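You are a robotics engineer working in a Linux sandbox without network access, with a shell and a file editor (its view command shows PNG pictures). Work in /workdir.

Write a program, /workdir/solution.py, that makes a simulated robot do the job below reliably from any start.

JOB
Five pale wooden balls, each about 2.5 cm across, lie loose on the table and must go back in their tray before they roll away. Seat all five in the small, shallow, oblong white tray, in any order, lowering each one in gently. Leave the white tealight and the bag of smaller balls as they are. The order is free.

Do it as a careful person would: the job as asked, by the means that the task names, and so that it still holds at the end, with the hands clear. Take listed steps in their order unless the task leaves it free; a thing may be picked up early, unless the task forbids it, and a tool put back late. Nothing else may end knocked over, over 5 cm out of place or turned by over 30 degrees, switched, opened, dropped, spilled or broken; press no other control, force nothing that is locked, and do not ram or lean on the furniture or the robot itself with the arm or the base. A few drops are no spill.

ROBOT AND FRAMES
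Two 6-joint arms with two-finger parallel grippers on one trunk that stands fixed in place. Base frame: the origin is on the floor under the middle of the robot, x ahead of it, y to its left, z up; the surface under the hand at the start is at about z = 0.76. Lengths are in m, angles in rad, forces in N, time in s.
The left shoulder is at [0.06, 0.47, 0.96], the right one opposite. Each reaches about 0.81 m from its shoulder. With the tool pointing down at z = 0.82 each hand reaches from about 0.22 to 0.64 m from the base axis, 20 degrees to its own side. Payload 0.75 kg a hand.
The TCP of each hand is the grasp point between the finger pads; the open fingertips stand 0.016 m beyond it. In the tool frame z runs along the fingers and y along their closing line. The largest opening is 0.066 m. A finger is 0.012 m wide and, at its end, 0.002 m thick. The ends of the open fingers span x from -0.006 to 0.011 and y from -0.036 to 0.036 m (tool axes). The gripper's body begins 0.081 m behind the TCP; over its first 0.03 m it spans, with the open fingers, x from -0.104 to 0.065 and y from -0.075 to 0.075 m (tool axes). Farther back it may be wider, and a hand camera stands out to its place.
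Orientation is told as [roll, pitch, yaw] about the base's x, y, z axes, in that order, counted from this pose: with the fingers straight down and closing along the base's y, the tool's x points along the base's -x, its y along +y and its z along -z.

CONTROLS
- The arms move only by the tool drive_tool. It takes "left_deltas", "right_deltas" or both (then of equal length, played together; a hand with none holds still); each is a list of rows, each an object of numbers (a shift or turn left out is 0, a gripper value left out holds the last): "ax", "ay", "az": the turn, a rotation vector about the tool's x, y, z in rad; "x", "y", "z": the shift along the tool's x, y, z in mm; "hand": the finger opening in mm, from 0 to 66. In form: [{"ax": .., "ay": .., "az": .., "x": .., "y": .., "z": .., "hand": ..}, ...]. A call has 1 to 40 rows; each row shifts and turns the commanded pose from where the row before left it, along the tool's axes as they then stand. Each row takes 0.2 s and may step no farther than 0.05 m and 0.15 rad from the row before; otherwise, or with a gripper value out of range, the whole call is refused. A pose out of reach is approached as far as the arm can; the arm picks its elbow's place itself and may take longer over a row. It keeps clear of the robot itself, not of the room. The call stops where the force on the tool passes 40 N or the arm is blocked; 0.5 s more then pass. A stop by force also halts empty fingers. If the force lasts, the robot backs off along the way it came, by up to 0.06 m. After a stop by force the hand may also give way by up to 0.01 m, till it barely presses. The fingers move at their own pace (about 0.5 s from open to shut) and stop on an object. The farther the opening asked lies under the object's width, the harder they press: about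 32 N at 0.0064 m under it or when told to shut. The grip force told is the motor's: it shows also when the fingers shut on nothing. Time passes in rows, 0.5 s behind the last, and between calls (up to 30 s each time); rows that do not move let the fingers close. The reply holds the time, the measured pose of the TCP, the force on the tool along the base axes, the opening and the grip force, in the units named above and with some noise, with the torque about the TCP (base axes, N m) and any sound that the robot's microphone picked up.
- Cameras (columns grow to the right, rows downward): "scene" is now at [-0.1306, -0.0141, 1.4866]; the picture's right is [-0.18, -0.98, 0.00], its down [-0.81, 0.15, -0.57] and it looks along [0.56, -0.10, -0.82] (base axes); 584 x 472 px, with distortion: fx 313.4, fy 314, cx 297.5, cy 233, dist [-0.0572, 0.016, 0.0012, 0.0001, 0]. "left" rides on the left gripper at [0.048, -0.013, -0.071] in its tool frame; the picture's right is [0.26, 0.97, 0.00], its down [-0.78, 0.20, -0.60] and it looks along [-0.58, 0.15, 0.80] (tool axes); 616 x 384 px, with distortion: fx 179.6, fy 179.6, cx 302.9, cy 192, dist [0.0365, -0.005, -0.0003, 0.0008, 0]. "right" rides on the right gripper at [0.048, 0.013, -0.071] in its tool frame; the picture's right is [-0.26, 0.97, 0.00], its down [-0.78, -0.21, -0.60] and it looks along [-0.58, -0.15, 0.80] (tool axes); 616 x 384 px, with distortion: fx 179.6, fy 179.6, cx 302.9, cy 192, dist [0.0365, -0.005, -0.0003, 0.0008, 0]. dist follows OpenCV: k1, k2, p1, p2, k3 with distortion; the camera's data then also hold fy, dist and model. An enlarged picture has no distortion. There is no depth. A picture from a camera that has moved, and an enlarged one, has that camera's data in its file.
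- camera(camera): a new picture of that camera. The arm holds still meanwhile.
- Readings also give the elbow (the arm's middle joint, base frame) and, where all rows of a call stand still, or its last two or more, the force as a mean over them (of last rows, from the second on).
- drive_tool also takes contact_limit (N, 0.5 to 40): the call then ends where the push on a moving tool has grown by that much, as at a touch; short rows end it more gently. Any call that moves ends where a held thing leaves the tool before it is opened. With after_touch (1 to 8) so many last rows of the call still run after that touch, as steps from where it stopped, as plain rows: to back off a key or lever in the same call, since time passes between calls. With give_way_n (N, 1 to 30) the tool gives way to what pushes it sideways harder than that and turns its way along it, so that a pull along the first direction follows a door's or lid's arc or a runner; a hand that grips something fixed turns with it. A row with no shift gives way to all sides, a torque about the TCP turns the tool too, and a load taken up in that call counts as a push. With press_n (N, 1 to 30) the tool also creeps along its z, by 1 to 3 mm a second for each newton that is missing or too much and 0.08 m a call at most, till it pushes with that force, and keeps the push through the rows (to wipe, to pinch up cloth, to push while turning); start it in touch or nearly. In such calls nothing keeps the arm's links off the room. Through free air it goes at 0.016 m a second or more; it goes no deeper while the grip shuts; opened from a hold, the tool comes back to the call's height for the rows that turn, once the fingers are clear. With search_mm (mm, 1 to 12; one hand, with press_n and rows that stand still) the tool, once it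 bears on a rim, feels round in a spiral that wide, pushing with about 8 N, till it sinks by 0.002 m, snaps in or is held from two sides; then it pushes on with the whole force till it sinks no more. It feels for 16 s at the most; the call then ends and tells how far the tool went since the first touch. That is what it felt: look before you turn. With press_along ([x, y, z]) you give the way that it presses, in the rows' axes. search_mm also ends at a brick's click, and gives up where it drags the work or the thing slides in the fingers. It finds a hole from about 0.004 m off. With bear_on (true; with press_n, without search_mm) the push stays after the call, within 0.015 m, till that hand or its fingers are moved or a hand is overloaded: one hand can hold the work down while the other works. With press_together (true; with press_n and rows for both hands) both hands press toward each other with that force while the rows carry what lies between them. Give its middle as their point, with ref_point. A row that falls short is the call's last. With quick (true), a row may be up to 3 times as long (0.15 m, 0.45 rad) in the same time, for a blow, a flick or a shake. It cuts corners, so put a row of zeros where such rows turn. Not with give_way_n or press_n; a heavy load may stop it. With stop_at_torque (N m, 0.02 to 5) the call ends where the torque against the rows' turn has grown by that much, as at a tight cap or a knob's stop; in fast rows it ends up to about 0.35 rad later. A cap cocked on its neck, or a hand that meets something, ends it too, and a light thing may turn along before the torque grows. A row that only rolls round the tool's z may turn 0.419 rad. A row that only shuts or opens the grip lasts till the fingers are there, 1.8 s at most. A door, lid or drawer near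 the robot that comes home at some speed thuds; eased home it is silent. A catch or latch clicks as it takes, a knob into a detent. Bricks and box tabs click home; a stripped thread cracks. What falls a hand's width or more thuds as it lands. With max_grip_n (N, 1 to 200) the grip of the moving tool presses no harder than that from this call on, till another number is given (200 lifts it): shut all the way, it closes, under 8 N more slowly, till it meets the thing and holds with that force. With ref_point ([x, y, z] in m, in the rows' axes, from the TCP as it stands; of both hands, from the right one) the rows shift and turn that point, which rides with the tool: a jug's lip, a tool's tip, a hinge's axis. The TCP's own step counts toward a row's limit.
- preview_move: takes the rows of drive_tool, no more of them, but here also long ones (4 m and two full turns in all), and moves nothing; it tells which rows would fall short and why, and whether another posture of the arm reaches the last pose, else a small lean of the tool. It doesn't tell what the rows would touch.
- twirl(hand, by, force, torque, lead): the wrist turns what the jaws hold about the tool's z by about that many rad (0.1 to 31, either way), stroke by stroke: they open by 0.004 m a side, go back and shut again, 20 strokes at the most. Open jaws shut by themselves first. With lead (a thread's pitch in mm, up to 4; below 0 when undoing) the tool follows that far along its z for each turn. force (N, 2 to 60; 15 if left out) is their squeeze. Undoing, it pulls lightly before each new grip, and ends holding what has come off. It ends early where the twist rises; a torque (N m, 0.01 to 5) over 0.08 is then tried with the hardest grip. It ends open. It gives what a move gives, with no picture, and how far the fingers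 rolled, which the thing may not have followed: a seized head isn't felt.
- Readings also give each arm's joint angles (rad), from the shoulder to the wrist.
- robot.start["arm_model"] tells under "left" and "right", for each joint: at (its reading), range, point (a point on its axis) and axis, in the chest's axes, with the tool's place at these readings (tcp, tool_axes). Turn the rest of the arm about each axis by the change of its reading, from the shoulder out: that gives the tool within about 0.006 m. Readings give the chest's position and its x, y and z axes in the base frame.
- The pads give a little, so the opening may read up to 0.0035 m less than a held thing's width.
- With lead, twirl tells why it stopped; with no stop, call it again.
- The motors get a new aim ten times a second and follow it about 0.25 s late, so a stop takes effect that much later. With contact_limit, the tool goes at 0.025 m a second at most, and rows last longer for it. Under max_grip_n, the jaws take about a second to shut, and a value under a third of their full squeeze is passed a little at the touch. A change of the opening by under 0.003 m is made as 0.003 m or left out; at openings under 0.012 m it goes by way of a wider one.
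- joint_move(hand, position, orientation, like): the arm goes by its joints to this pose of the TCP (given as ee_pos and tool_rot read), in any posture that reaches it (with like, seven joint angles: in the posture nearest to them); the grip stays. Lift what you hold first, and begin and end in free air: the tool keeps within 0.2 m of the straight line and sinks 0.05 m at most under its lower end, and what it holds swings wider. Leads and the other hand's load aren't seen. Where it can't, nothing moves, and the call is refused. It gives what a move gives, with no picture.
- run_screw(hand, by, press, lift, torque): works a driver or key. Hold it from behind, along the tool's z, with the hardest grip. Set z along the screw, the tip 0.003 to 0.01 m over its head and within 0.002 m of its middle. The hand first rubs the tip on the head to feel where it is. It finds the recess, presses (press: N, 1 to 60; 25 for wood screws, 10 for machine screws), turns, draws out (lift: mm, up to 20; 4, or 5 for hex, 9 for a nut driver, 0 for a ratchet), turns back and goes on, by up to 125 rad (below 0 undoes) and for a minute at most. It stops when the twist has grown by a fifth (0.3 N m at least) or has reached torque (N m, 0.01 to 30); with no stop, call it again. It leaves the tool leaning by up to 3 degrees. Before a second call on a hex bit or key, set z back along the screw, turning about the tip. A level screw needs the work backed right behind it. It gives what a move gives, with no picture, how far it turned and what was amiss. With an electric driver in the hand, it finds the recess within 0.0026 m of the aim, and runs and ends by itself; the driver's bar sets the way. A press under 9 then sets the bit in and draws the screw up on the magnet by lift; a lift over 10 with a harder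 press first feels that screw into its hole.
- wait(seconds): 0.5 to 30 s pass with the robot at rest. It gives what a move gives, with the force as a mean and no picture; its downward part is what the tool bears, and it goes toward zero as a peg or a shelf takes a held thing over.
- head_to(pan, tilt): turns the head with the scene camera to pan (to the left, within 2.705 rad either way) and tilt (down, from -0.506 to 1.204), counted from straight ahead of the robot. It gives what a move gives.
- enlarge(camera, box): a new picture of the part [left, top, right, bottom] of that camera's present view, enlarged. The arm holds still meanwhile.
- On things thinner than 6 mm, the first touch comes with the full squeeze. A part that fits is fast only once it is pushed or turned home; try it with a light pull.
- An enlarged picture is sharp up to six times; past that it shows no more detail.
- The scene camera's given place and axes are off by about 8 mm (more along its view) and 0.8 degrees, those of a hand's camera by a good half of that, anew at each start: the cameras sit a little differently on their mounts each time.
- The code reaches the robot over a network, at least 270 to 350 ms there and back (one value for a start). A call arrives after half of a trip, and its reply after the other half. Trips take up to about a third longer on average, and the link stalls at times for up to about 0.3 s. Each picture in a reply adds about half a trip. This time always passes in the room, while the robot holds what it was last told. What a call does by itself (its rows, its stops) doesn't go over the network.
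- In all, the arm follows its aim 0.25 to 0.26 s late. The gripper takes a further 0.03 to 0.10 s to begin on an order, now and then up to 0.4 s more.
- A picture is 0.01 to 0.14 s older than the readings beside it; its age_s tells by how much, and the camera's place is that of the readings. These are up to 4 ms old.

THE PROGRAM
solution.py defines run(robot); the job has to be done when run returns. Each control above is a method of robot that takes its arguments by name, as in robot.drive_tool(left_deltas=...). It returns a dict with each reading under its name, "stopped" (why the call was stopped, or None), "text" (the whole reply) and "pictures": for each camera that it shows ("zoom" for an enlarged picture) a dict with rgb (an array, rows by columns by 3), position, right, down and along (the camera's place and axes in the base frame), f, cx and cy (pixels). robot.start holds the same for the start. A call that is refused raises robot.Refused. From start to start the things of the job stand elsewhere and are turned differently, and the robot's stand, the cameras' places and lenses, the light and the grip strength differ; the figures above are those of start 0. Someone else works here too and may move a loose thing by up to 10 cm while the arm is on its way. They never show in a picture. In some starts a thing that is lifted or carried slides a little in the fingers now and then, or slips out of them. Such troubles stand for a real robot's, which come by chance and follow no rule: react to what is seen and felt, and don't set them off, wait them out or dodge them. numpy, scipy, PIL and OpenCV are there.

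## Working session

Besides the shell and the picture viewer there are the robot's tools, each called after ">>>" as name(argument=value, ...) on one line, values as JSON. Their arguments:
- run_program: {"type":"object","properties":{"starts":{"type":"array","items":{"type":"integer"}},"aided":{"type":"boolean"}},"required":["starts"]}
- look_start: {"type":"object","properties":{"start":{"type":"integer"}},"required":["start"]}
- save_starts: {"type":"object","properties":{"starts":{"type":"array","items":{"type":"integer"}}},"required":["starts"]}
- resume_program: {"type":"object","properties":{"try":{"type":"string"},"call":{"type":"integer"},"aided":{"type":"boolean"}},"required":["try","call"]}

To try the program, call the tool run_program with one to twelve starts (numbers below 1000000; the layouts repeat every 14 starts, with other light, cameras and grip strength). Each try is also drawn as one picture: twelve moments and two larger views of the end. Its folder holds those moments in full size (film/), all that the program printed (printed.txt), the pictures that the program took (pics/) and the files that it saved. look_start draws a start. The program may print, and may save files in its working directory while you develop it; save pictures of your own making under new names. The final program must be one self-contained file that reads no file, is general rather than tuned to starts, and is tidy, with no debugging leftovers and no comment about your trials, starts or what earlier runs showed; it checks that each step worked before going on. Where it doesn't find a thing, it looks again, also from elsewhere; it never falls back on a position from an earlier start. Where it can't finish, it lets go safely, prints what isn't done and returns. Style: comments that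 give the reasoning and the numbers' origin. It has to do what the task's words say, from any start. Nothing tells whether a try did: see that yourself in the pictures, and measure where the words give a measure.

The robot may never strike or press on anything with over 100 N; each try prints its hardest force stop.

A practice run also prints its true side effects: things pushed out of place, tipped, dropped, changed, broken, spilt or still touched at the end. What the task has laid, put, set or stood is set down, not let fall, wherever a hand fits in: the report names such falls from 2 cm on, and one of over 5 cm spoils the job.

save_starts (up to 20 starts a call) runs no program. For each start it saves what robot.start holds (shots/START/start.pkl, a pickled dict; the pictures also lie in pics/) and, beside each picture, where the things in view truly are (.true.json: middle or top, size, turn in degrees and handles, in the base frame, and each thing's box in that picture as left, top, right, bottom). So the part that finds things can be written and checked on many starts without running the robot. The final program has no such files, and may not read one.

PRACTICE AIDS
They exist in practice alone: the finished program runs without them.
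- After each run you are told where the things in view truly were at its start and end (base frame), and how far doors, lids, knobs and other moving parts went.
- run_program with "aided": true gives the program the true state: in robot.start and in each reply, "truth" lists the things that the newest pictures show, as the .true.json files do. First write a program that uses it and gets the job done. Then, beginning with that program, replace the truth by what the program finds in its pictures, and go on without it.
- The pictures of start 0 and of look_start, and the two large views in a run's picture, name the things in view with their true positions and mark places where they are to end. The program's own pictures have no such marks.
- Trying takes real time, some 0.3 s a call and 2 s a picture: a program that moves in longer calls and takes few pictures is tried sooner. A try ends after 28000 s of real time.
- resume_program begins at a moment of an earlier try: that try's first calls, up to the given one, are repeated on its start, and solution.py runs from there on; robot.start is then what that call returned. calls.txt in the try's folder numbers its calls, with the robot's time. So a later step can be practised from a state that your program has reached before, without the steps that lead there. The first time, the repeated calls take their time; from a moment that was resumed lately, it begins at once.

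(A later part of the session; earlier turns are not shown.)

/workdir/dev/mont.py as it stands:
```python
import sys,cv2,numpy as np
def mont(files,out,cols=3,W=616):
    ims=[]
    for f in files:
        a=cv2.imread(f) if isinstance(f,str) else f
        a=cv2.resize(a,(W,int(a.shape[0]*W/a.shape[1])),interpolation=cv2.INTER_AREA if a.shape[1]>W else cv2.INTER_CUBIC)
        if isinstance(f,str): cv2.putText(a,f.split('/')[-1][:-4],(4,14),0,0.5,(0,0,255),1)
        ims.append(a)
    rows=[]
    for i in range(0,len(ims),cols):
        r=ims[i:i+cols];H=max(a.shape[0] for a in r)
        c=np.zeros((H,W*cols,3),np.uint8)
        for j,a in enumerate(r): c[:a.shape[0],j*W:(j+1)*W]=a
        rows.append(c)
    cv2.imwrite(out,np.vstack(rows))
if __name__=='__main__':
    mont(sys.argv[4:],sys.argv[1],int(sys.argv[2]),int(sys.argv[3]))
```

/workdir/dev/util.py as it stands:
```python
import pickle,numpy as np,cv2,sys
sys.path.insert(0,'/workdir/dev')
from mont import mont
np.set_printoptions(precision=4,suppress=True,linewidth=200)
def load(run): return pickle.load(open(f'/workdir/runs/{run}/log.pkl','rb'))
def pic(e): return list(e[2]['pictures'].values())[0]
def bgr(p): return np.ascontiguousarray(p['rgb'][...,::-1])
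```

View /workdir/dev/a.png

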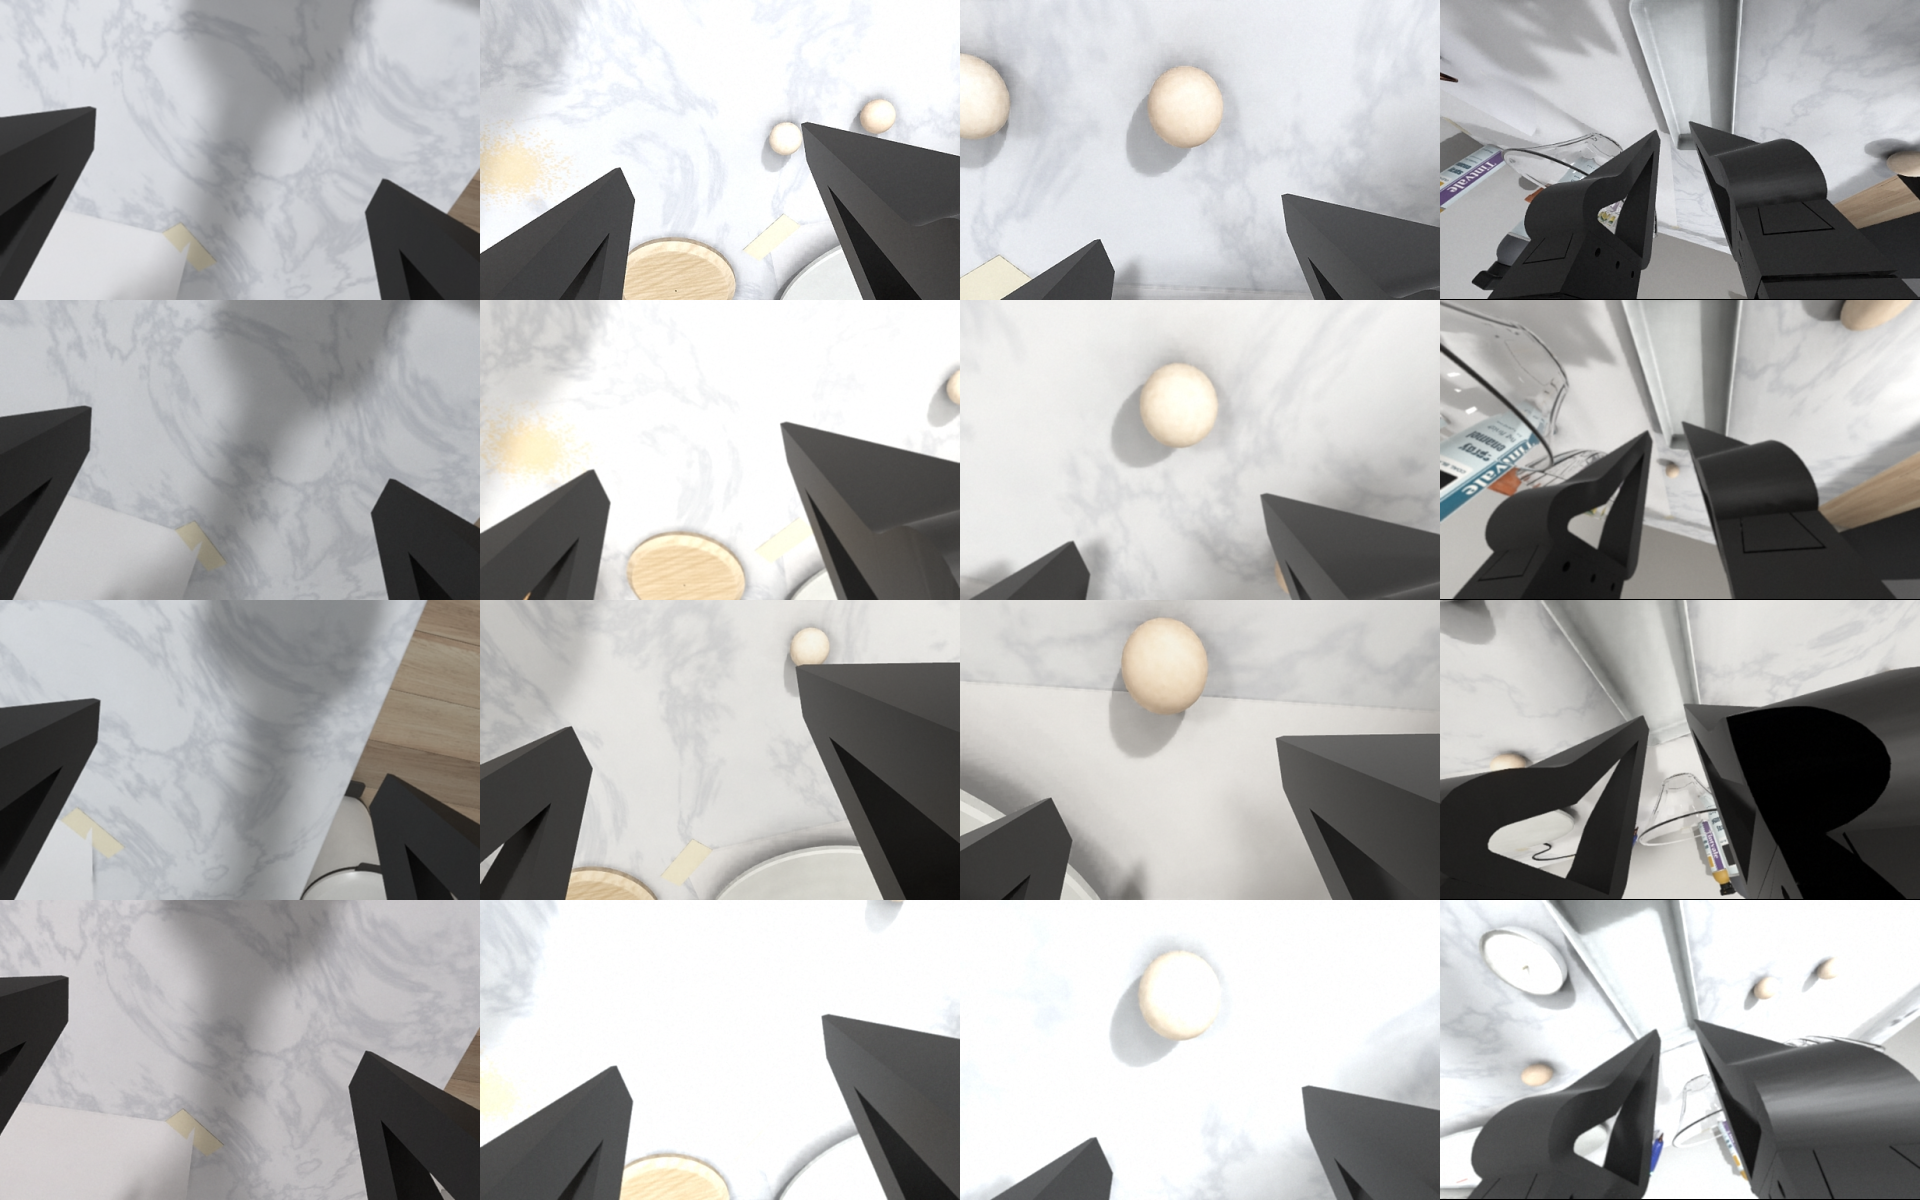

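```bash
cd /workdir; cat > dev/t1.py <<'E'
import sys; sys.path.insert(0,'dev')
from util import *
from scipy.spatial.transform import Rotation as Rot
from scipy.optimize import least_squares
from scipy import ndimage as ndi
R0=np.diag([-1.,1,-1])
def pose(r,h): return np.array(r[h+'_ee_pos']), Rot.from_euler('xyz',r[h+'_tool_rot']).as_matrix()@R0
def corners(p):
    g=p['rgb'].astype(np.float32).mean(2); g=cv2.GaussianBlur(g,(0,0),0.8)
    m=(g<0.5*np.percentile(g,70)+15).astype(np.uint8)
    cs,_=cv2.findContours(m,cv2.RETR_EXTERNAL,cv2.CHAIN_APPROX_NONE)
    cs=sorted(cs,key=cv2.contourArea)[-2:]; cs=sorted([c[:,0].astype(float) for c in cs],key=lambda c:c[:,0].mean())
    A=[c[np.argmax(c@[s*0.8,-1])] for c,s in zip(cs,(1,-1))]
    return A,cs
for s in (0,5,7,11):
    L=load(f'003_start{s}')
    for e in L:
        if e[4].startswith('tips') or e[4]=='hoverz':
            h=e[1]['camera'];p=pic(e);P,R=pose(e[3],h);w=e[3][h+'_gripper_width']
            C=R.T@np.array([p['right'],p['down'],p['along']]).T;c0=R.T@(p['position']-P)
            A,cs=corners(p)
            def pr(X,c):
                d=(X-c)@C;return d[...,:2]/d[...,2:]*p['f']+[p['cx'],p['cy']]
            X=np.array([[0.006,-w/2,.016],[0.006,w/2,.016]])
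            f=least_squares(lambda c:(pr(X,c)-A).ravel(),c0)
            B=pr(X*[-1,1,1],f.x)
            print(s,e[4],(f.x-c0)*1000,f.fun.round(1),[round(np.linalg.norm(c-b,axis=1).min(),1) for c,b in zip(cs,B)])
            if e[4] in('tips_left_66','tips_right_66') and s in(0,7):
                im=bgr(p)
                for q in list(A)+list(B): cv2.circle(im,tuple(int(round(v)) for v in q),2,(0,0,255),-1)
                cv2.imwrite(f'dev/k_{s}_{h}.png',im)
mont([f'dev/k_{s}_{h}.png' for s in(0,7) for h in('left','right')],'dev/a.png',2,616)
E
python3 dev/t1.py
```

```text
0 tips_left_66 [ 0.2792 -0.2948 -0.4224] [-0.3  1.2  0.3 -1.3] [np.float64(3.9), np.float64(5.9)]
0 tips_left_45 [-0.0049 -0.0848  0.1614] [-0.3  1.2  0.3 -1.3] [np.float64(1.8), np.float64(5.2)]
0 tips_right_66 [ 2.924   2.4516 -5.6026] [ 0.   0.1 -0.  -0.1] [np.float64(5.6), np.float64(2.7)]
0 tips_right_45 [ 2.9129  2.5938 -5.1045] [-0. -0.  0.  0.] [np.float64(4.9), np.float64(1.8)]
0 hoverz [ 153.462   110.8196 -269.3972] [  5.7  24.8  -5.6 -24.4] [np.float64(5.0), np.float64(11.0)]
0 hoverz [ 2.1756  1.7255 -5.8022] [-0.  -0.1  0.   0.1] [np.float64(5.1), np.float64(0.7)]
0 hoverz [ 2.9948  1.8014 -5.7612] [-0.  -0.2  0.   0.2] [np.float64(5.1), np.float64(0.7)]
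0 hoverz [ 2.9351  1.6663 -5.569 ] [-0.  -0.2  0.   0.2] [np.float64(5.1), np.float64(0.7)]
5 tips_left_66 [-1.9458  0.8038  2.5705] [ 0.2 -0.9 -0.2  1. ] [np.float64(3.1), np.float64(7.3)]
5 tips_left_45 [-2.0357  0.4692  2.41  ] [ 0.2 -0.7 -0.2  0.7] [np.float64(2.1), np.float64(5.7)]
5 tips_right_66 [ 0.2145  7.4136 -2.1929] [-0.3 -1.1  0.2  1. ] [np.float64(7.7), np.float64(2.5)]
5 tips_right_45 [ 0.0322  7.2428 -1.7824] [-0.2 -0.9  0.2  0.8] [np.float64(5.7), np.float64(0.5)]
5 hoverz [ 46.1532   4.2361 -63.0625] [-11.3 -50.1  10.8  48.2] [np.float64(18.4), np.float64(2.2)]
5 hoverz [-0.3157  6.9207 -2.8359] [-0.2 -0.7  0.2  0.6] [np.float64(5.6), np.float64(0.5)]
5 hoverz [-0.221   7.4722 -2.5412] [-0.2 -0.9  0.2  0.8] [np.float64(5.6), np.float64(0.6)]
5 hoverz [-0.2077  6.9923 -2.6006] [-0.2 -0.8  0.2  0.8] [np.float64(5.4), np.float64(0.6)]
7 tips_left_66 [ -0.6636   1.7514 -12.155 ] [  3.9 -15.7  -4.3  17.3] [np.float64(1.0), np.float64(0.6)]
7 tips_left_45 [-2.2404 -0.4965 -0.9394] [-0.4  1.7  0.4 -1.8] [np.float64(2.2), np.float64(5.4)]
7 tips_right_66 [-16.53     2.406    6.8178] [-0.2 -0.8  0.2  0.7] [np.float64(8.7), np.float64(4.6)]
7 tips_right_45 [-16.7016   2.6776   6.8671] [-0.2 -0.8  0.2  0.7] [np.float64(6.8), np.float64(2.7)]
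7 hoverz [-14.7704   2.3033   6.833 ] [-0.2 -0.8  0.2  0.7] [np.float64(7.5), np.float64(1.5)]
7 hoverz [-16.8729   1.7866   5.9602] [-0.2 -0.7  0.2  0.6] [np.float64(5.8), np.float64(1.5)]
7 hoverz [-16.672    2.5975   6.6607] [-0.2 -0.8  0.2  0.8] [np.float64(7.5), np.float64(2.7)]
7 hoverz [-16.5403   1.8534   6.3638] [-0.2 -0.7  0.2  0.7] [np.float64(7.5), np.float64(1.9)]
11 tips_left_66 [-4.0429  6.2675 -1.9832] [-0.  0.  0. -0.] [np.float64(3.6), np.float64(6.4)]
11 tips_left_45 [-4.3952  6.221  -1.6324] [-0.  0.  0. -0.] [np.float64(2.3), np.float64(5.0)]
11 tips_right_66 [-2.2849 -1.4928  4.883 ] [-0.  -0.1  0.   0.1] [np.float64(7.3), np.float64(3.8)]
11 tips_right_45 [-2.6359 -1.2493  5.3529] [ 0.   0.2 -0.  -0.2] [np.float64(6.1), np.float64(1.6)]
11 hoverz [-2.3927 -2.001   3.302 ] [-0.2 -0.7  0.2  0.7] [np.float64(5.6), np.float64(1.6)]
11 hoverz [-2.5273 -1.5696  4.1939] [ 0.   0.1 -0.  -0. ] [np.float64(6.3), np.float64(0.4)]
11 hoverz [-3.4498 -1.0553  4.0017] [ 0.1  0.4 -0.1 -0.4] [np.float64(5.5), np.float64(2.1)]
11 hoverz [-2.438  -1.4474  4.9159] [ 0.1  0.4 -0.1 -0.4] [np.float64(5.8), np.float64(2.1)]
```

View /workdir/dev/a.png

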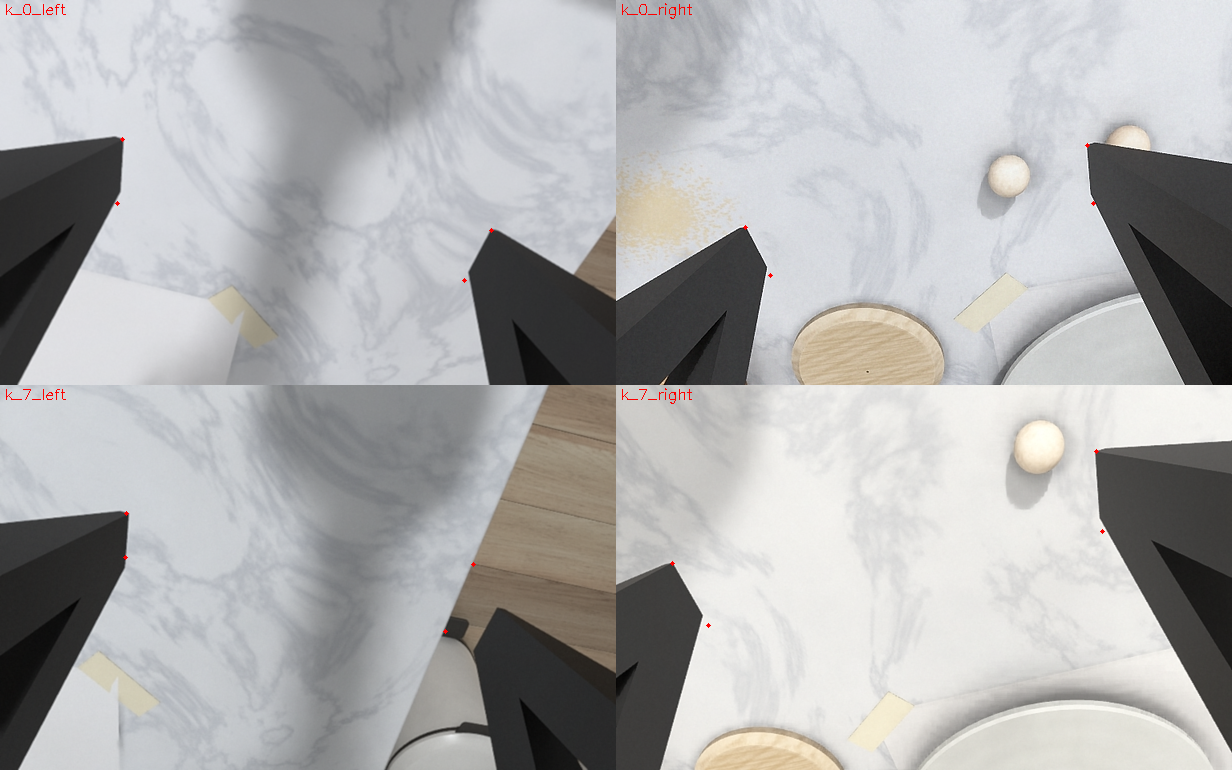

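```bash
cd /workdir; python3 - <<'E'
import sys; sys.path.insert(0,'dev')
from util import *
def warm(p,s=1.0):
    a=cv2.GaussianBlur(p['rgb'].astype(np.float32),(0,0),s)+8
    w=np.log(a[...,0]/a[...,2]); w-=np.median(w)
    return cv2.cvtColor(np.clip(w*700+70,0,255).astype(np.uint8),cv2.COLOR_GRAY2BGR)
ims=[]
for s,t,i in ((7,'tile',2),(5,'tile',1),(11,'hoverz',1)):
    L=load(f'003_start{s}')
    p=[pic(e) for e in L if e[4]==t][i]
    ims+=[bgr(p),warm(p)]
mont(ims,'dev/a.png',2,584)
E
```

```text
(no output)
```

View /workdir/dev/a.png

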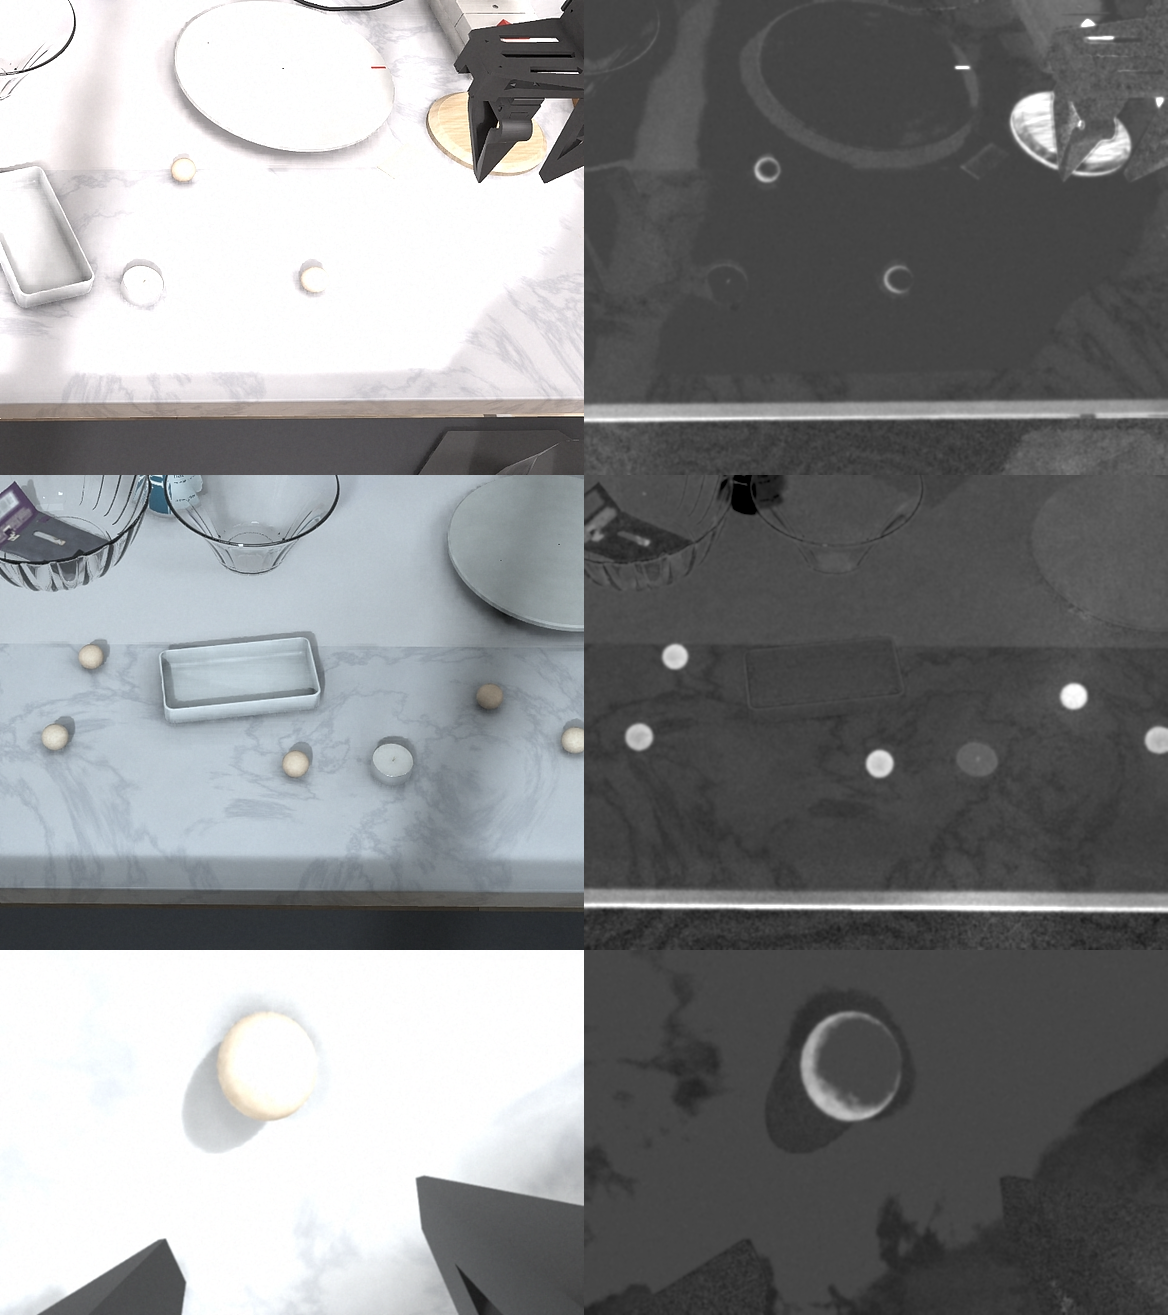

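>>> save_starts(starts=[20,21,22,23,24,25,26,27,28,29,30,31,32,33,34,35,36,37,38,39])

```text
shots/20: start.pkl, pics/000_scene.true.json, pics/000_right.true.json, pics/000_left.true.json
shots/21: start.pkl, pics/000_scene.true.json, pics/000_right.true.json, pics/000_left.true.json
shots/22: start.pkl, pics/000_scene.true.json, pics/000_right.true.json, pics/000_left.true.json
shots/23: start.pkl, pics/000_scene.true.json, pics/000_right.true.json, pics/000_left.true.json
shots/24: start.pkl, pics/000_scene.true.json, pics/000_right.true.json, pics/000_left.true.json
shots/25: start.pkl, pics/000_scene.true.json, pics/000_right.true.json, pics/000_left.true.json
shots/26: start.pkl, pics/000_scene.true.json, pics/000_right.true.json, pics/000_left.true.json
shots/27: start.pkl, pics/000_scene.true.json, pics/000_right.true.json, pics/000_left.true.json
shots/28: start.pkl, pics/000_scene.true.json, pics/000_right.true.json, pics/000_left.true.json
shots/29: start.pkl, pics/000_scene.true.json, pics/000_right.true.json, pics/000_left.true.json
shots/30: start.pkl, pics/000_scene.true.json, pics/000_right.true.json, pics/000_left.true.json
shots/31: start.pkl, pics/000_scene.true.json, pics/000_right.true.json, pics/000_left.true.json
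shots/32: start.pkl, pics/000_scene.true.json, pics/000_right.true.json, pics/000_left.true.json
shots/33: start.pkl, pics/000_scene.true.json, pics/000_right.true.json, pics/000_left.true.json
shots/34: start.pkl, pics/000_scene.true.json, pics/000_right.true.json, pics/000_left.true.json
shots/35: start.pkl, pics/000_scene.true.json, pics/000_right.true.json, pics/000_left.true.json
shots/36: start.pkl, pics/000_scene.true.json, pics/000_right.true.json, pics/000_left.true.json
shots/37: start.pkl, pics/000_scene.true.json, pics/000_right.true.json, pics/000_left.true.json
shots/38: start.pkl, pics/000_scene.true.json, pics/000_right.true.json, pics/000_left.true.json
shots/39: start.pkl, pics/000_scene.true.json, pics/000_right.true.json, pics/000_left.true.json
```

>>> save_starts(starts=[40,41,42,43,44,45,46,47,48,49,50,51,52,53,54,55,56,57,58,59])

```text
shots/40: start.pkl, pics/000_scene.true.json, pics/000_right.true.json, pics/000_left.true.json
shots/41: start.pkl, pics/000_scene.true.json, pics/000_right.true.json, pics/000_left.true.json
shots/42: start.pkl, pics/000_scene.true.json, pics/000_right.true.json, pics/000_left.true.json
shots/43: start.pkl, pics/000_scene.true.json, pics/000_right.true.json, pics/000_left.true.json
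shots/44: start.pkl, pics/000_scene.true.json, pics/000_right.true.json, pics/000_left.true.json
shots/45: start.pkl, pics/000_scene.true.json, pics/000_right.true.json, pics/000_left.true.json
shots/46: start.pkl, pics/000_scene.true.json, pics/000_right.true.json, pics/000_left.true.json
shots/47: start.pkl, pics/000_scene.true.json, pics/000_right.true.json, pics/000_left.true.json
shots/48: start.pkl, pics/000_scene.true.json, pics/000_right.true.json, pics/000_left.true.json
shots/49: start.pkl, pics/000_scene.true.json, pics/000_right.true.json, pics/000_left.true.json
shots/50: start.pkl, pics/000_scene.true.json, pics/000_right.true.json, pics/000_left.true.json
shots/51: start.pkl, pics/000_scene.true.json, pics/000_right.true.json, pics/000_left.true.json
shots/52: start.pkl, pics/000_scene.true.json, pics/000_right.true.json, pics/000_left.true.json
shots/53: start.pkl, pics/000_scene.true.json, pics/000_right.true.json, pics/000_left.true.json
shots/54: start.pkl, pics/000_scene.true.json, pics/000_right.true.json, pics/000_left.true.json
shots/55: start.pkl, pics/000_scene.true.json, pics/000_right.true.json, pics/000_left.true.json
shots/56: start.pkl, pics/000_scene.true.json, pics/000_right.true.json, pics/000_left.true.json
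shots/57: start.pkl, pics/000_scene.true.json, pics/000_right.true.json, pics/000_left.true.json
shots/58: start.pkl, pics/000_scene.true.json, pics/000_right.true.json, pics/000_left.true.json
shots/59: start.pkl, pics/000_scene.true.json, pics/000_right.true.json, pics/000_left.true.json
```

```bash
cd /workdir; cat > dev/percep.py <<'E'
import cv2
import numpy as np
from scipy import ndimage
from scipy.optimize import least_squares, minimize
from scipy.spatial.transform import Rotation

TABLE_Z = 0.76
BALL_R = 0.0125
UP = np.array([0.0, 0.0, 1.0])

def unit(v):
    return v / np.linalg.norm(v, axis=-1, keepdims=True)

class View:
    def __init__(self, picture, position=None, axes=None):
        self.rgb = np.asarray(picture["rgb"], np.float32)
        self.position = np.asarray(picture["position"] if position is None else position, float)
        self.axes = np.array([picture[k] for k in ("right", "down", "along")], float).T if axes is None else axes
        self.f = np.array([picture["f"], picture.get("fy", picture["f"])])
        self.centre = np.array([picture["cx"], picture["cy"]])
        self.dist = np.asarray(picture.get("dist", np.zeros(5)), float)
        smooth = cv2.GaussianBlur(self.rgb, (0, 0), 0.8) + 8
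        grey = smooth.mean(axis=2)
        self.light = np.log(grey)
        self.dark = grey < 0.42 * np.percentile(grey, 80)
        self.warmth = np.log(smooth[..., 0] / smooth[..., 2])
        self.hidden = cv2.dilate(self.dark.astype(np.uint8), np.ones((5, 5), np.uint8)) > 0
        self.warmth[self.hidden] = np.nan

    def project(self, points):
        local = (points - self.position) @ self.axes
        depth = np.maximum(local[..., 2], 1e-6)
        x, y = np.clip(local[..., 0] / depth, -2.5, 2.5), np.clip(local[..., 1] / depth, -2.5, 2.5)
        k1, k2, p1, p2, k3 = self.dist
        r2 = x * x + y * y
        k = 1 + r2 * (k1 + r2 * (k2 + r2 * k3))
        return np.stack([x * k + 2 * p1 * x * y + p2 * (r2 + 2 * x * x),
                         y * k + 2 * p2 * x * y + p1 * (r2 + 2 * y * y)], axis=-1) * self.f + self.centre

    def sample(self, image, points):
        uv = self.project(points)
        return ndimage.map_coordinates(image, [uv[..., 1], uv[..., 0]], order=1, cval=np.nan)

def outline(view, centres, scales, count):
    """Points on circles round the centres that face the camera: [..., ray, scale, xyz]"""
    sight = unit(centres - view.position)
    a = unit(np.cross(sight, view.axes[:, 1]))
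    b = np.cross(sight, a)
    turn = np.arange(count)[:, None] * 2 * np.pi / count
    spokes = np.cos(turn) * a[..., None, :] + np.sin(turn) * b[..., None, :]
    return centres[..., None, None, :] + spokes[..., None, :] * (BALL_R * np.asarray(scales))[:, None]

def fit_ball(view, guess):
    rng = np.random.default_rng(0)
    centre = np.array(guess, float)
    count = 72
    for span in (0.6, 0.25):
        distance = np.linalg.norm(centre - view.position)
        pixel = distance / view.f[0] / BALL_R
        scales = np.arange(1 - span - 2*pixel, 1 + span + 2*pixel, pixel / 3)
        points = outline(view, centre, scales, count)
        profile = view.sample(view.warmth, points)
        gap = max(3, int(0.03 / (pixel / 3)))
        fall = np.nan_to_num(profile[:, :-2 * gap] - profile[:, 2 * gap:])
        fall = ndimage.uniform_filter1d(fall, gap | 1, axis=1)
        at = fall.argmax(axis=1)
        strength = fall.max(axis=1)
        rays = unit(points[np.arange(count), at + gap] - view.position)
        rays, strength = rays[strength > 0.012], strength[strength > 0.012]
        if len(rays) < 12:
            return None
        angle = BALL_R / distance
        tolerance = max(0.03, 0.6 * pixel) * angle
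        triples = np.array([rays[rng.choice(len(rays), 3, replace=False)] for _ in range(150)])
        axis = unit(np.cross(triples[:, 1] - triples[:, 0], triples[:, 2] - triples[:, 0]))
        axis *= np.sign(axis @ rays[0])[:, None]
        opening = np.arccos(np.clip(np.sum(axis * triples[:, 0], axis=1), -1, 1))
        agree = np.abs(np.arccos(np.clip(axis @ rays.T, -1, 1)) - opening[:, None]) < tolerance
        votes = agree @ np.minimum(strength, 0.06) * (np.abs(np.log(opening / angle + 1e-9)) < 0.4)
        if not votes.any():
            return None
        keep = agree[votes.argmax()]
        for _ in range(3):
            weight = np.minimum(strength[keep], 0.06)
            m = np.linalg.lstsq(rays[keep] * weight[:, None], weight, rcond=None)[0]
            if np.linalg.norm(m) <= 1: return None
            opening = np.arccos(1 / np.linalg.norm(m))
            keep = np.abs(np.arccos(np.clip(rays @ unit(m), -1, 1)) - opening) < tolerance
            if keep.sum() < 12: return None
        centre = view.position + unit(m) * BALL_R / np.sin(opening)
    seen = np.isfinite(view.sample(view.warmth, outline(view, centre, [0.85, 1.15], count))).all(axis=1)
    return centre, keep.sum() / count, seen.mean(), np.percentile(strength[keep], 75)

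def ball_candidates(view, middle, reach, z, step=0.003):
    gx, gy = np.meshgrid(np.arange(-reach[0], reach[0], step), np.arange(-reach[1], reach[1], step), indexing="ij")
    grid = np.stack([gx + middle[0], gy + middle[1], np.full_like(gx, z)], axis=-1)
    inside = np.isfinite(view.sample(view.light, grid))
    warmth = view.sample(view.warmth, outline(view, grid[inside], [0.6, 0.78, 0.95, 1.35], 16))
    excess = np.nan_to_num(np.fmax.reduce(warmth[..., :3], axis=-1) - warmth[..., 3])
    score = np.zeros(gx.shape)
    score[inside] = np.tanh(excess / 0.05).mean(axis=-1)
    score = ndimage.gaussian_filter(score, 0.7)
    peaks = (score == ndimage.maximum_filter(score, 5)) & (score > 0.18)
    order = np.argsort(-score[peaks])[:25]
    return grid[peaks][order], score[peaks][order]
E
cat > dev/t2.py <<'E'
import sys; sys.path.insert(0,'dev')
from util import *
from percep import *
import time
for s in (0,5,7,11):
    L=load(f'003_start{s}')
    B=np.array([t['centre'] for t in L[0][2]['truth'] if t['name']=='large wooden ball'])
    for e in L:
        if e[4]=='tile':
            t0=time.time();v=View(pic(e))
            c,sc=ball_candidates(v,[0.42,0],[0.25,0.75],0.7725)
            for g,k in zip(c,sc):
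                r=fit_ball(v,g)
                if r is None: continue
                d=r[0]-v.position; q=v.position+d*(0.7725-v.position[2])/d[2]
                err=q-B[np.linalg.norm(B-q,axis=1).argmin()]
                ok=np.linalg.norm(err)<0.03
                if ok or r[1]>0.35: print(s,'BALL' if ok else 'no  ',q[:2],'err',(err[:2]*1000).round(1),'sc %.2f size %.3f inl %.2f seen %.2f str %.3f'%(k,np.linalg.norm(q-v.position)/np.linalg.norm(d),*r[1:]))
    print(time.time()-t0)
E
python3 dev/t2.py
```

```text
0 BALL [0.3447 0.1954] err [  2.7 -17.6] sc 0.99 size 1.009 inl 1.00 seen 1.00 str 0.112
0 no   [0.5144 0.4442] err [172.4 231.2] sc 0.85 size 0.856 inl 0.57 seen 1.00 str 0.101
0 no   [0.4961 0.424 ] err [154.1 211. ] sc 0.76 size 0.898 inl 0.39 seen 1.00 str 0.104
0 no   [0.6583 0.2325] err [316.3  19.5] sc 0.58 size 0.875 inl 0.39 seen 0.86 str 0.061
0 no   [0.6461 0.1775] err [304.1 -35.5] sc 0.37 size 0.621 inl 0.51 seen 1.00 str 0.081
0 BALL [0.3448 0.1955] err [  2.8 -17.5] sc 0.99 size 1.006 inl 1.00 seen 1.00 str 0.112
0 BALL [ 0.4066 -0.0408] err [  1.6 -18.8] sc 0.99 size 1.003 inl 1.00 seen 1.00 str 0.119
0 BALL [ 0.2558 -0.1073] err [  0.8 -17.3] sc 0.80 size 1.021 inl 0.69 seen 0.72 str 0.133
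0 no   [ 0.2898 -0.2399] err [  34.8 -149.9] sc 0.55 size 1.167 inl 0.44 seen 1.00 str 0.040
0 no   [ 0.2849 -0.2462] err [  29.9 -156.2] sc 0.52 size 1.233 inl 0.46 seen 1.00 str 0.038
0 no   [0.6589 0.2317] err [316.9  18.7] sc 0.51 size 0.906 inl 0.38 seen 0.83 str 0.063
0 BALL [ 0.4042 -0.3749] err [  0.2 -22.9] sc 0.99 size 1.015 inl 1.00 seen 1.00 str 0.123
0 BALL [ 0.407  -0.4456] err [  0.  -24.6] sc 0.97 size 1.024 inl 1.00 seen 1.00 str 0.102
0 no   [ 0.5107 -0.4756] err [103.7 -54.6] sc 0.80 size 0.877 inl 0.40 seen 1.00 str 0.078
0 no   [ 0.4943 -0.4544] err [ 87.3 -33.4] sc 0.79 size 0.851 inl 0.40 seen 1.00 str 0.074
0 no   [ 0.5733 -0.5372] err [ 166.3 -116.2] sc 0.63 size 1.116 inl 0.36 seen 1.00 str 0.142
0 no   [ 0.5811 -0.6018] err [ 174.1 -180.8] sc 0.62 size 0.770 inl 0.44 seen 1.00 str 0.145
0 BALL [ 0.2557 -0.1073] err [  0.7 -17.3] sc 0.59 size 1.028 inl 0.58 seen 0.57 str 0.118
0 no   [ 0.5152 -0.563 ] err [ 108.2 -142. ] sc 0.53 size 0.799 inl 0.49 seen 1.00 str 0.055
0 no   [ 0.5233 -0.6101] err [ 116.3 -189.1] sc 0.53 size 1.395 inl 0.39 seen 1.00 str 0.162
0 no   [ 0.5007 -0.6848] err [  93.7 -263.8] sc 0.50 size 0.833 inl 0.44 seen 0.62 str 0.322
0 no   [ 0.2852 -0.242 ] err [  30.2 -152. ] sc 0.50 size 1.547 inl 0.46 seen 1.00 str 0.032
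0 no   [ 0.5055 -0.5412] err [  98.5 -120.2] sc 0.49 size 0.868 inl 0.42 seen 1.00 str 0.131
0 no   [ 0.521  -0.5315] err [ 114.  -110.5] sc 0.47 size 1.029 inl 0.38 seen 1.00 str 0.143
0 no   [ 0.4998 -0.6914] err [  92.8 -270.4] sc 0.47 size 0.850 inl 0.46 seen 0.78 str 0.337
0 no   [ 0.5406 -0.6125] err [ 133.6 -191.5] sc 0.44 size 1.342 inl 0.36 seen 1.00 str 0.168
0 no   [ 0.286  -0.2435] err [  31.  -153.5] sc 0.42 size 1.458 inl 0.46 seen 1.00 str 0.028
0.36886048316955566
5 BALL [0.4826 0.1508] err [5.6 1.8] sc 0.99 size 1.007 inl 1.00 seen 1.00 str 0.123
5 BALL [0.3832 0.1755] err [4.2 2.5] sc 0.99 size 1.011 inl 1.00 seen 1.00 str 0.109
5 no   [0.5201 0.4714] err [ 43.1 322.4] sc 0.86 size 0.867 inl 0.50 seen 1.00 str 0.107
5 no   [0.5032 0.4515] err [ 26.2 302.5] sc 0.77 size 0.875 inl 0.43 seen 1.00 str 0.111
5 no   [0.6684 0.2588] err [191.4 109.8] sc 0.56 size 0.945 inl 0.40 seen 0.93 str 0.071
5 no   [0.6547 0.2021] err [177.7  53.1] sc 0.36 size 0.622 inl 0.49 seen 1.00 str 0.081
5 BALL [0.4825 0.1508] err [5.5 1.8] sc 0.99 size 1.003 inl 1.00 seen 1.00 str 0.122
5 BALL [ 0.3528 -0.0506] err [1.8 0.4] sc 0.99 size 1.006 inl 1.00 seen 1.00 str 0.125
5 BALL [0.3832 0.1755] err [4.2 2.5] sc 0.99 size 1.007 inl 1.00 seen 1.00 str 0.109
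5 BALL [ 0.432  -0.2426] err [ 1.  -1.6] sc 0.77 size 0.997 inl 0.71 seen 0.71 str 0.140
5 BALL [ 0.3797 -0.3147] err [-0.3 -1.7] sc 0.69 size 1.006 inl 0.68 seen 0.68 str 0.112
5 no   [0.6675 0.2583] err [190.5 109.3] sc 0.49 size 0.883 inl 0.40 seen 0.75 str 0.072
5 no   [ 0.3564 -0.1453] err [  5.4 -94.3] sc 0.48 size 1.156 inl 0.49 seen 1.00 str 0.031
5 no   [ 0.3565 -0.1403] err [  5.5 -89.3] sc 0.42 size 1.456 inl 0.43 seen 1.00 str 0.027
5 no   [0.6542 0.2023] err [177.2  53.3] sc 0.37 size 0.619 inl 0.53 seen 1.00 str 0.083
5 BALL [ 0.3797 -0.3147] err [-0.3 -1.7] sc 0.97 size 1.014 inl 1.00 seen 1.00 str 0.092
5 BALL [ 0.4321 -0.2426] err [ 1.1 -1.6] sc 0.86 size 0.999 inl 0.82 seen 0.81 str 0.134
5 no   [ 0.5102 -0.4531] err [ 130.2 -140.1] sc 0.79 size 0.863 inl 0.42 seen 1.00 str 0.077
5 no   [ 0.4942 -0.4323] err [ 114.2 -119.3] sc 0.79 size 0.866 inl 0.40 seen 1.00 str 0.072
5 no   [ 0.512  -0.5872] err [ 132.  -274.2] sc 0.65 size 0.862 inl 0.47 seen 1.00 str 0.141
5 no   [ 0.5787 -0.5808] err [ 198.7 -267.8] sc 0.60 size 0.662 inl 0.43 seen 1.00 str 0.158
5 no   [ 0.573  -0.5132] err [ 193.  -200.2] sc 0.59 size 1.101 inl 0.38 seen 1.00 str 0.146
5 no   [ 0.5203 -0.5828] err [ 140.3 -269.8] sc 0.53 size 1.460 inl 0.42 seen 1.00 str 0.159
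5 no   [ 0.5141 -0.538 ] err [ 134.1 -225. ] sc 0.53 size 0.789 inl 0.36 seen 1.00 str 0.061
5 no   [ 0.5043 -0.5169] err [ 124.3 -203.9] sc 0.50 size 0.856 inl 0.40 seen 1.00 str 0.135
5 no   [ 0.4906 -0.6717] err [ 110.6 -358.7] sc 0.44 size 0.633 inl 0.46 seen 1.00 str 0.312
5 no   [ 0.4868 -0.6813] err [ 106.8 -368.3] sc 0.42 size 0.573 inl 0.36 seen 0.72 str 0.340
5 no   [ 0.3561 -0.1453] err [  5.1 -94.3] sc 0.42 size 1.170 inl 0.51 seen 1.00 str 0.025
5 no   [ 0.5445 -0.5237] err [ 164.5 -210.7] sc 0.40 size 1.292 inl 0.36 seen 1.00 str 0.038
0.4099307060241699
7 BALL [0.4575 0.159 ] err [ 5.5 -5. ] sc 0.98 size 1.005 inl 1.00 seen 1.00 str 0.110
7 no   [0.514  0.3618] err [ 62.  197.8] sc 0.87 size 0.840 inl 0.54 seen 1.00 str 0.098
7 no   [0.4935 0.3369] err [ 41.5 172.9] sc 0.80 size 0.847 inl 0.46 seen 1.00 str 0.091
7 BALL [0.3341 0.0317] err [ 7.1 -5.3] sc 0.80 size 0.999 inl 0.99 seen 0.88 str 0.126
7 no   [0.6558 0.1562] err [203.8  -7.8] sc 0.57 size 0.870 inl 0.40 seen 0.64 str 0.048
7 no   [0.6538 0.0959] err [201.8 -68.1] sc 0.42 size 0.747 inl 0.46 seen 1.00 str 0.083
7 BALL [ 0.5032 -0.3118] err [11.2 -4.8] sc 1.00 size 1.000 inl 1.00 seen 1.00 str 0.138
7 BALL [ 0.4791 -0.0575] err [ 8.1 -4.5] sc 0.99 size 1.005 inl 1.00 seen 1.00 str 0.126
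7 BALL [0.4575 0.1588] err [ 5.5 -5.2] sc 0.98 size 1.005 inl 1.00 seen 1.00 str 0.109
7 BALL [0.3341 0.0315] err [ 7.1 -5.5] sc 0.97 size 1.003 inl 1.00 seen 1.00 str 0.127
7 no   [0.6636 0.1508] err [211.6 -13.2] sc 0.64 size 0.910 inl 0.39 seen 0.88 str 0.056
7 no   [ 0.3598 -0.2511] err [-132.2   55.9] sc 0.50 size 1.140 inl 0.54 seen 1.00 str 0.030
7 no   [ 0.3577 -0.2449] err [-134.3   62.1] sc 0.43 size 1.565 inl 0.47 seen 1.00 str 0.028
7 BALL [0.3341 0.0315] err [ 7.1 -5.5] sc 0.35 size 1.003 inl 1.00 seen 1.00 str 0.127
7 BALL [0.3341 0.0315] err [ 7.1 -5.5] sc 0.33 size 1.003 inl 1.00 seen 1.00 str 0.127
7 BALL [ 0.5035 -0.3118] err [11.5 -4.8] sc 0.88 size 1.042 inl 1.00 seen 1.00 str 0.107
7 no   [ 0.5774 -0.6241] err [ 225.4 -219.1] sc 0.80 size 2.235 inl 0.43 seen 0.61 str 0.171
7 no   [ 0.5903 -0.6173] err [ 238.3 -212.3] sc 0.65 size 1.169 inl 0.38 seen 1.00 str 0.157
7 BALL [ 0.3642 -0.4114] err [12.2 -6.4] sc 0.60 size 1.062 inl 0.82 seen 1.00 str 0.081
7 no   [ 0.566  -0.6189] err [ 214.  -213.9] sc 0.48 size 0.841 inl 0.43 seen 1.00 str 0.064
7 no   [ 0.527  -0.6772] err [ 175.  -272.2] sc 0.46 size 0.656 inl 0.44 seen 0.88 str 0.107
7 no   [ 0.5536 -0.618 ] err [ 201.6 -213. ] sc 0.45 size 0.677 inl 0.49 seen 1.00 str 0.078
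7 no   [ 0.6386 -0.5566] err [ 146.6 -249.6] sc 0.45 size 1.261 inl 0.36 seen 1.00 str 0.335
7 no   [ 0.536  -0.6101] err [ 184.  -205.1] sc 0.43 size 1.046 inl 0.49 seen 0.79 str 0.150
7 BALL [ 0.504  -0.3119] err [12.  -4.9] sc 0.40 size 1.027 inl 1.00 seen 1.00 str 0.095
7 no   [ 0.5441 -0.6084] err [ 192.1 -203.4] sc 0.34 size 1.145 inl 0.42 seen 0.90 str 0.166
0.35102033615112305
11 BALL [0.416  0.0643] err [-19.  -10.7] sc 0.99 size 0.966 inl 1.00 seen 1.00 str 0.125
11 BALL [0.4135 0.1524] err [-20.5 -13.6] sc 0.99 size 0.968 inl 1.00 seen 1.00 str 0.112
11 no   [0.4842 0.4414] err [ 50.2 275.4] sc 0.82 size 0.841 inl 0.51 seen 1.00 str 0.107
11 no   [0.4666 0.4205] err [ 32.6 254.5] sc 0.76 size 0.833 inl 0.42 seen 1.00 str 0.107
11 no   [0.6153 0.1855] err [181.3  19.5] sc 0.34 size 0.578 inl 0.53 seen 1.00 str 0.078
11 BALL [0.416  0.0641] err [-19.  -10.9] sc 0.99 size 0.972 inl 1.00 seen 1.00 str 0.124
11 BALL [0.265  0.0007] err [-13.   -9.3] sc 0.99 size 0.971 inl 1.00 seen 1.00 str 0.134
11 BALL [0.4135 0.1522] err [-20.5 -13.8] sc 0.99 size 0.965 inl 1.00 seen 1.00 str 0.111
11 BALL [ 0.4478 -0.2152] err [-15.2  -4.2] sc 0.95 size 0.973 inl 0.89 seen 0.89 str 0.143
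11 no   [ 0.3529 -0.1496] err [-110.1   61.4] sc 0.48 size 1.198 inl 0.49 seen 1.00 str 0.031
11 no   [0.6261 0.2395] err [192.1  73.5] sc 0.47 size 0.866 inl 0.39 seen 0.85 str 0.074
11 no   [ 0.355  -0.1448] err [-108.    66.2] sc 0.44 size 1.292 inl 0.42 seen 1.00 str 0.025
11 no   [0.6737 0.2466] err [239.7  80.6] sc 0.23 size 0.734 inl 0.46 seen 1.00 str 0.034
11 BALL [ 0.4479 -0.2152] err [-15.1  -4.2] sc 0.99 size 0.975 inl 1.00 seen 1.00 str 0.137
11 BALL [ 0.3131 -0.3229] err [-9.9 -3.9] sc 0.96 size 0.997 inl 1.00 seen 1.00 str 0.092
11 no   [ 0.4982 -0.4515] err [ 175.2 -132.5] sc 0.79 size 0.852 inl 0.43 seen 1.00 str 0.081
11 no   [ 0.4822 -0.4313] err [ 159.2 -112.3] sc 0.77 size 0.847 inl 0.39 seen 1.00 str 0.074
11 no   [ 0.5437 -0.5232] err [ 220.7 -204.2] sc 0.67 size 2.654 inl 0.50 seen 1.00 str 0.162
11 no   [ 0.5035 -0.5852] err [ 180.5 -266.2] sc 0.63 size 0.852 inl 0.44 seen 1.00 str 0.141
11 no   [ 0.56   -0.5094] err [ 237.  -190.4] sc 0.60 size 1.056 inl 0.39 seen 1.00 str 0.143
11 no   [ 0.5044 -0.5359] err [ 181.4 -216.9] sc 0.54 size 0.787 inl 0.44 seen 1.00 str 0.059
11 no   [ 0.5127 -0.5819] err [ 189.7 -262.9] sc 0.53 size 1.384 inl 0.36 seen 1.00 str 0.164
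11 no   [ 0.5187 -0.5264] err [ 195.7 -207.4] sc 0.51 size 1.103 inl 0.39 seen 1.00 str 0.055
11 no   [ 0.4943 -0.5151] err [ 171.3 -196.1] sc 0.49 size 0.847 inl 0.47 seen 1.00 str 0.134
11 no   [ 0.5364 -0.5888] err [ 213.4 -269.8] sc 0.43 size 0.996 inl 0.38 seen 1.00 str 0.172
11 no   [ 0.353  -0.1505] err [-110.    60.5] sc 0.42 size 1.136 inl 0.49 seen 1.00 str 0.025
11 no   [ 0.5331 -0.5209] err [ 210.1 -201.9] sc 0.40 size 1.282 inl 0.40 seen 1.00 str 0.044
11 no   [ 0.4925 -0.6548] err [ 169.5 -335.8] sc 0.38 size 0.822 inl 0.44 seen 0.69 str 0.339
11 no   [ 0.5208 -0.5007] err [ 197.8 -181.7] sc 0.38 size 1.032 inl 0.38 seen 1.00 str 0.144
0.5189478397369385
```

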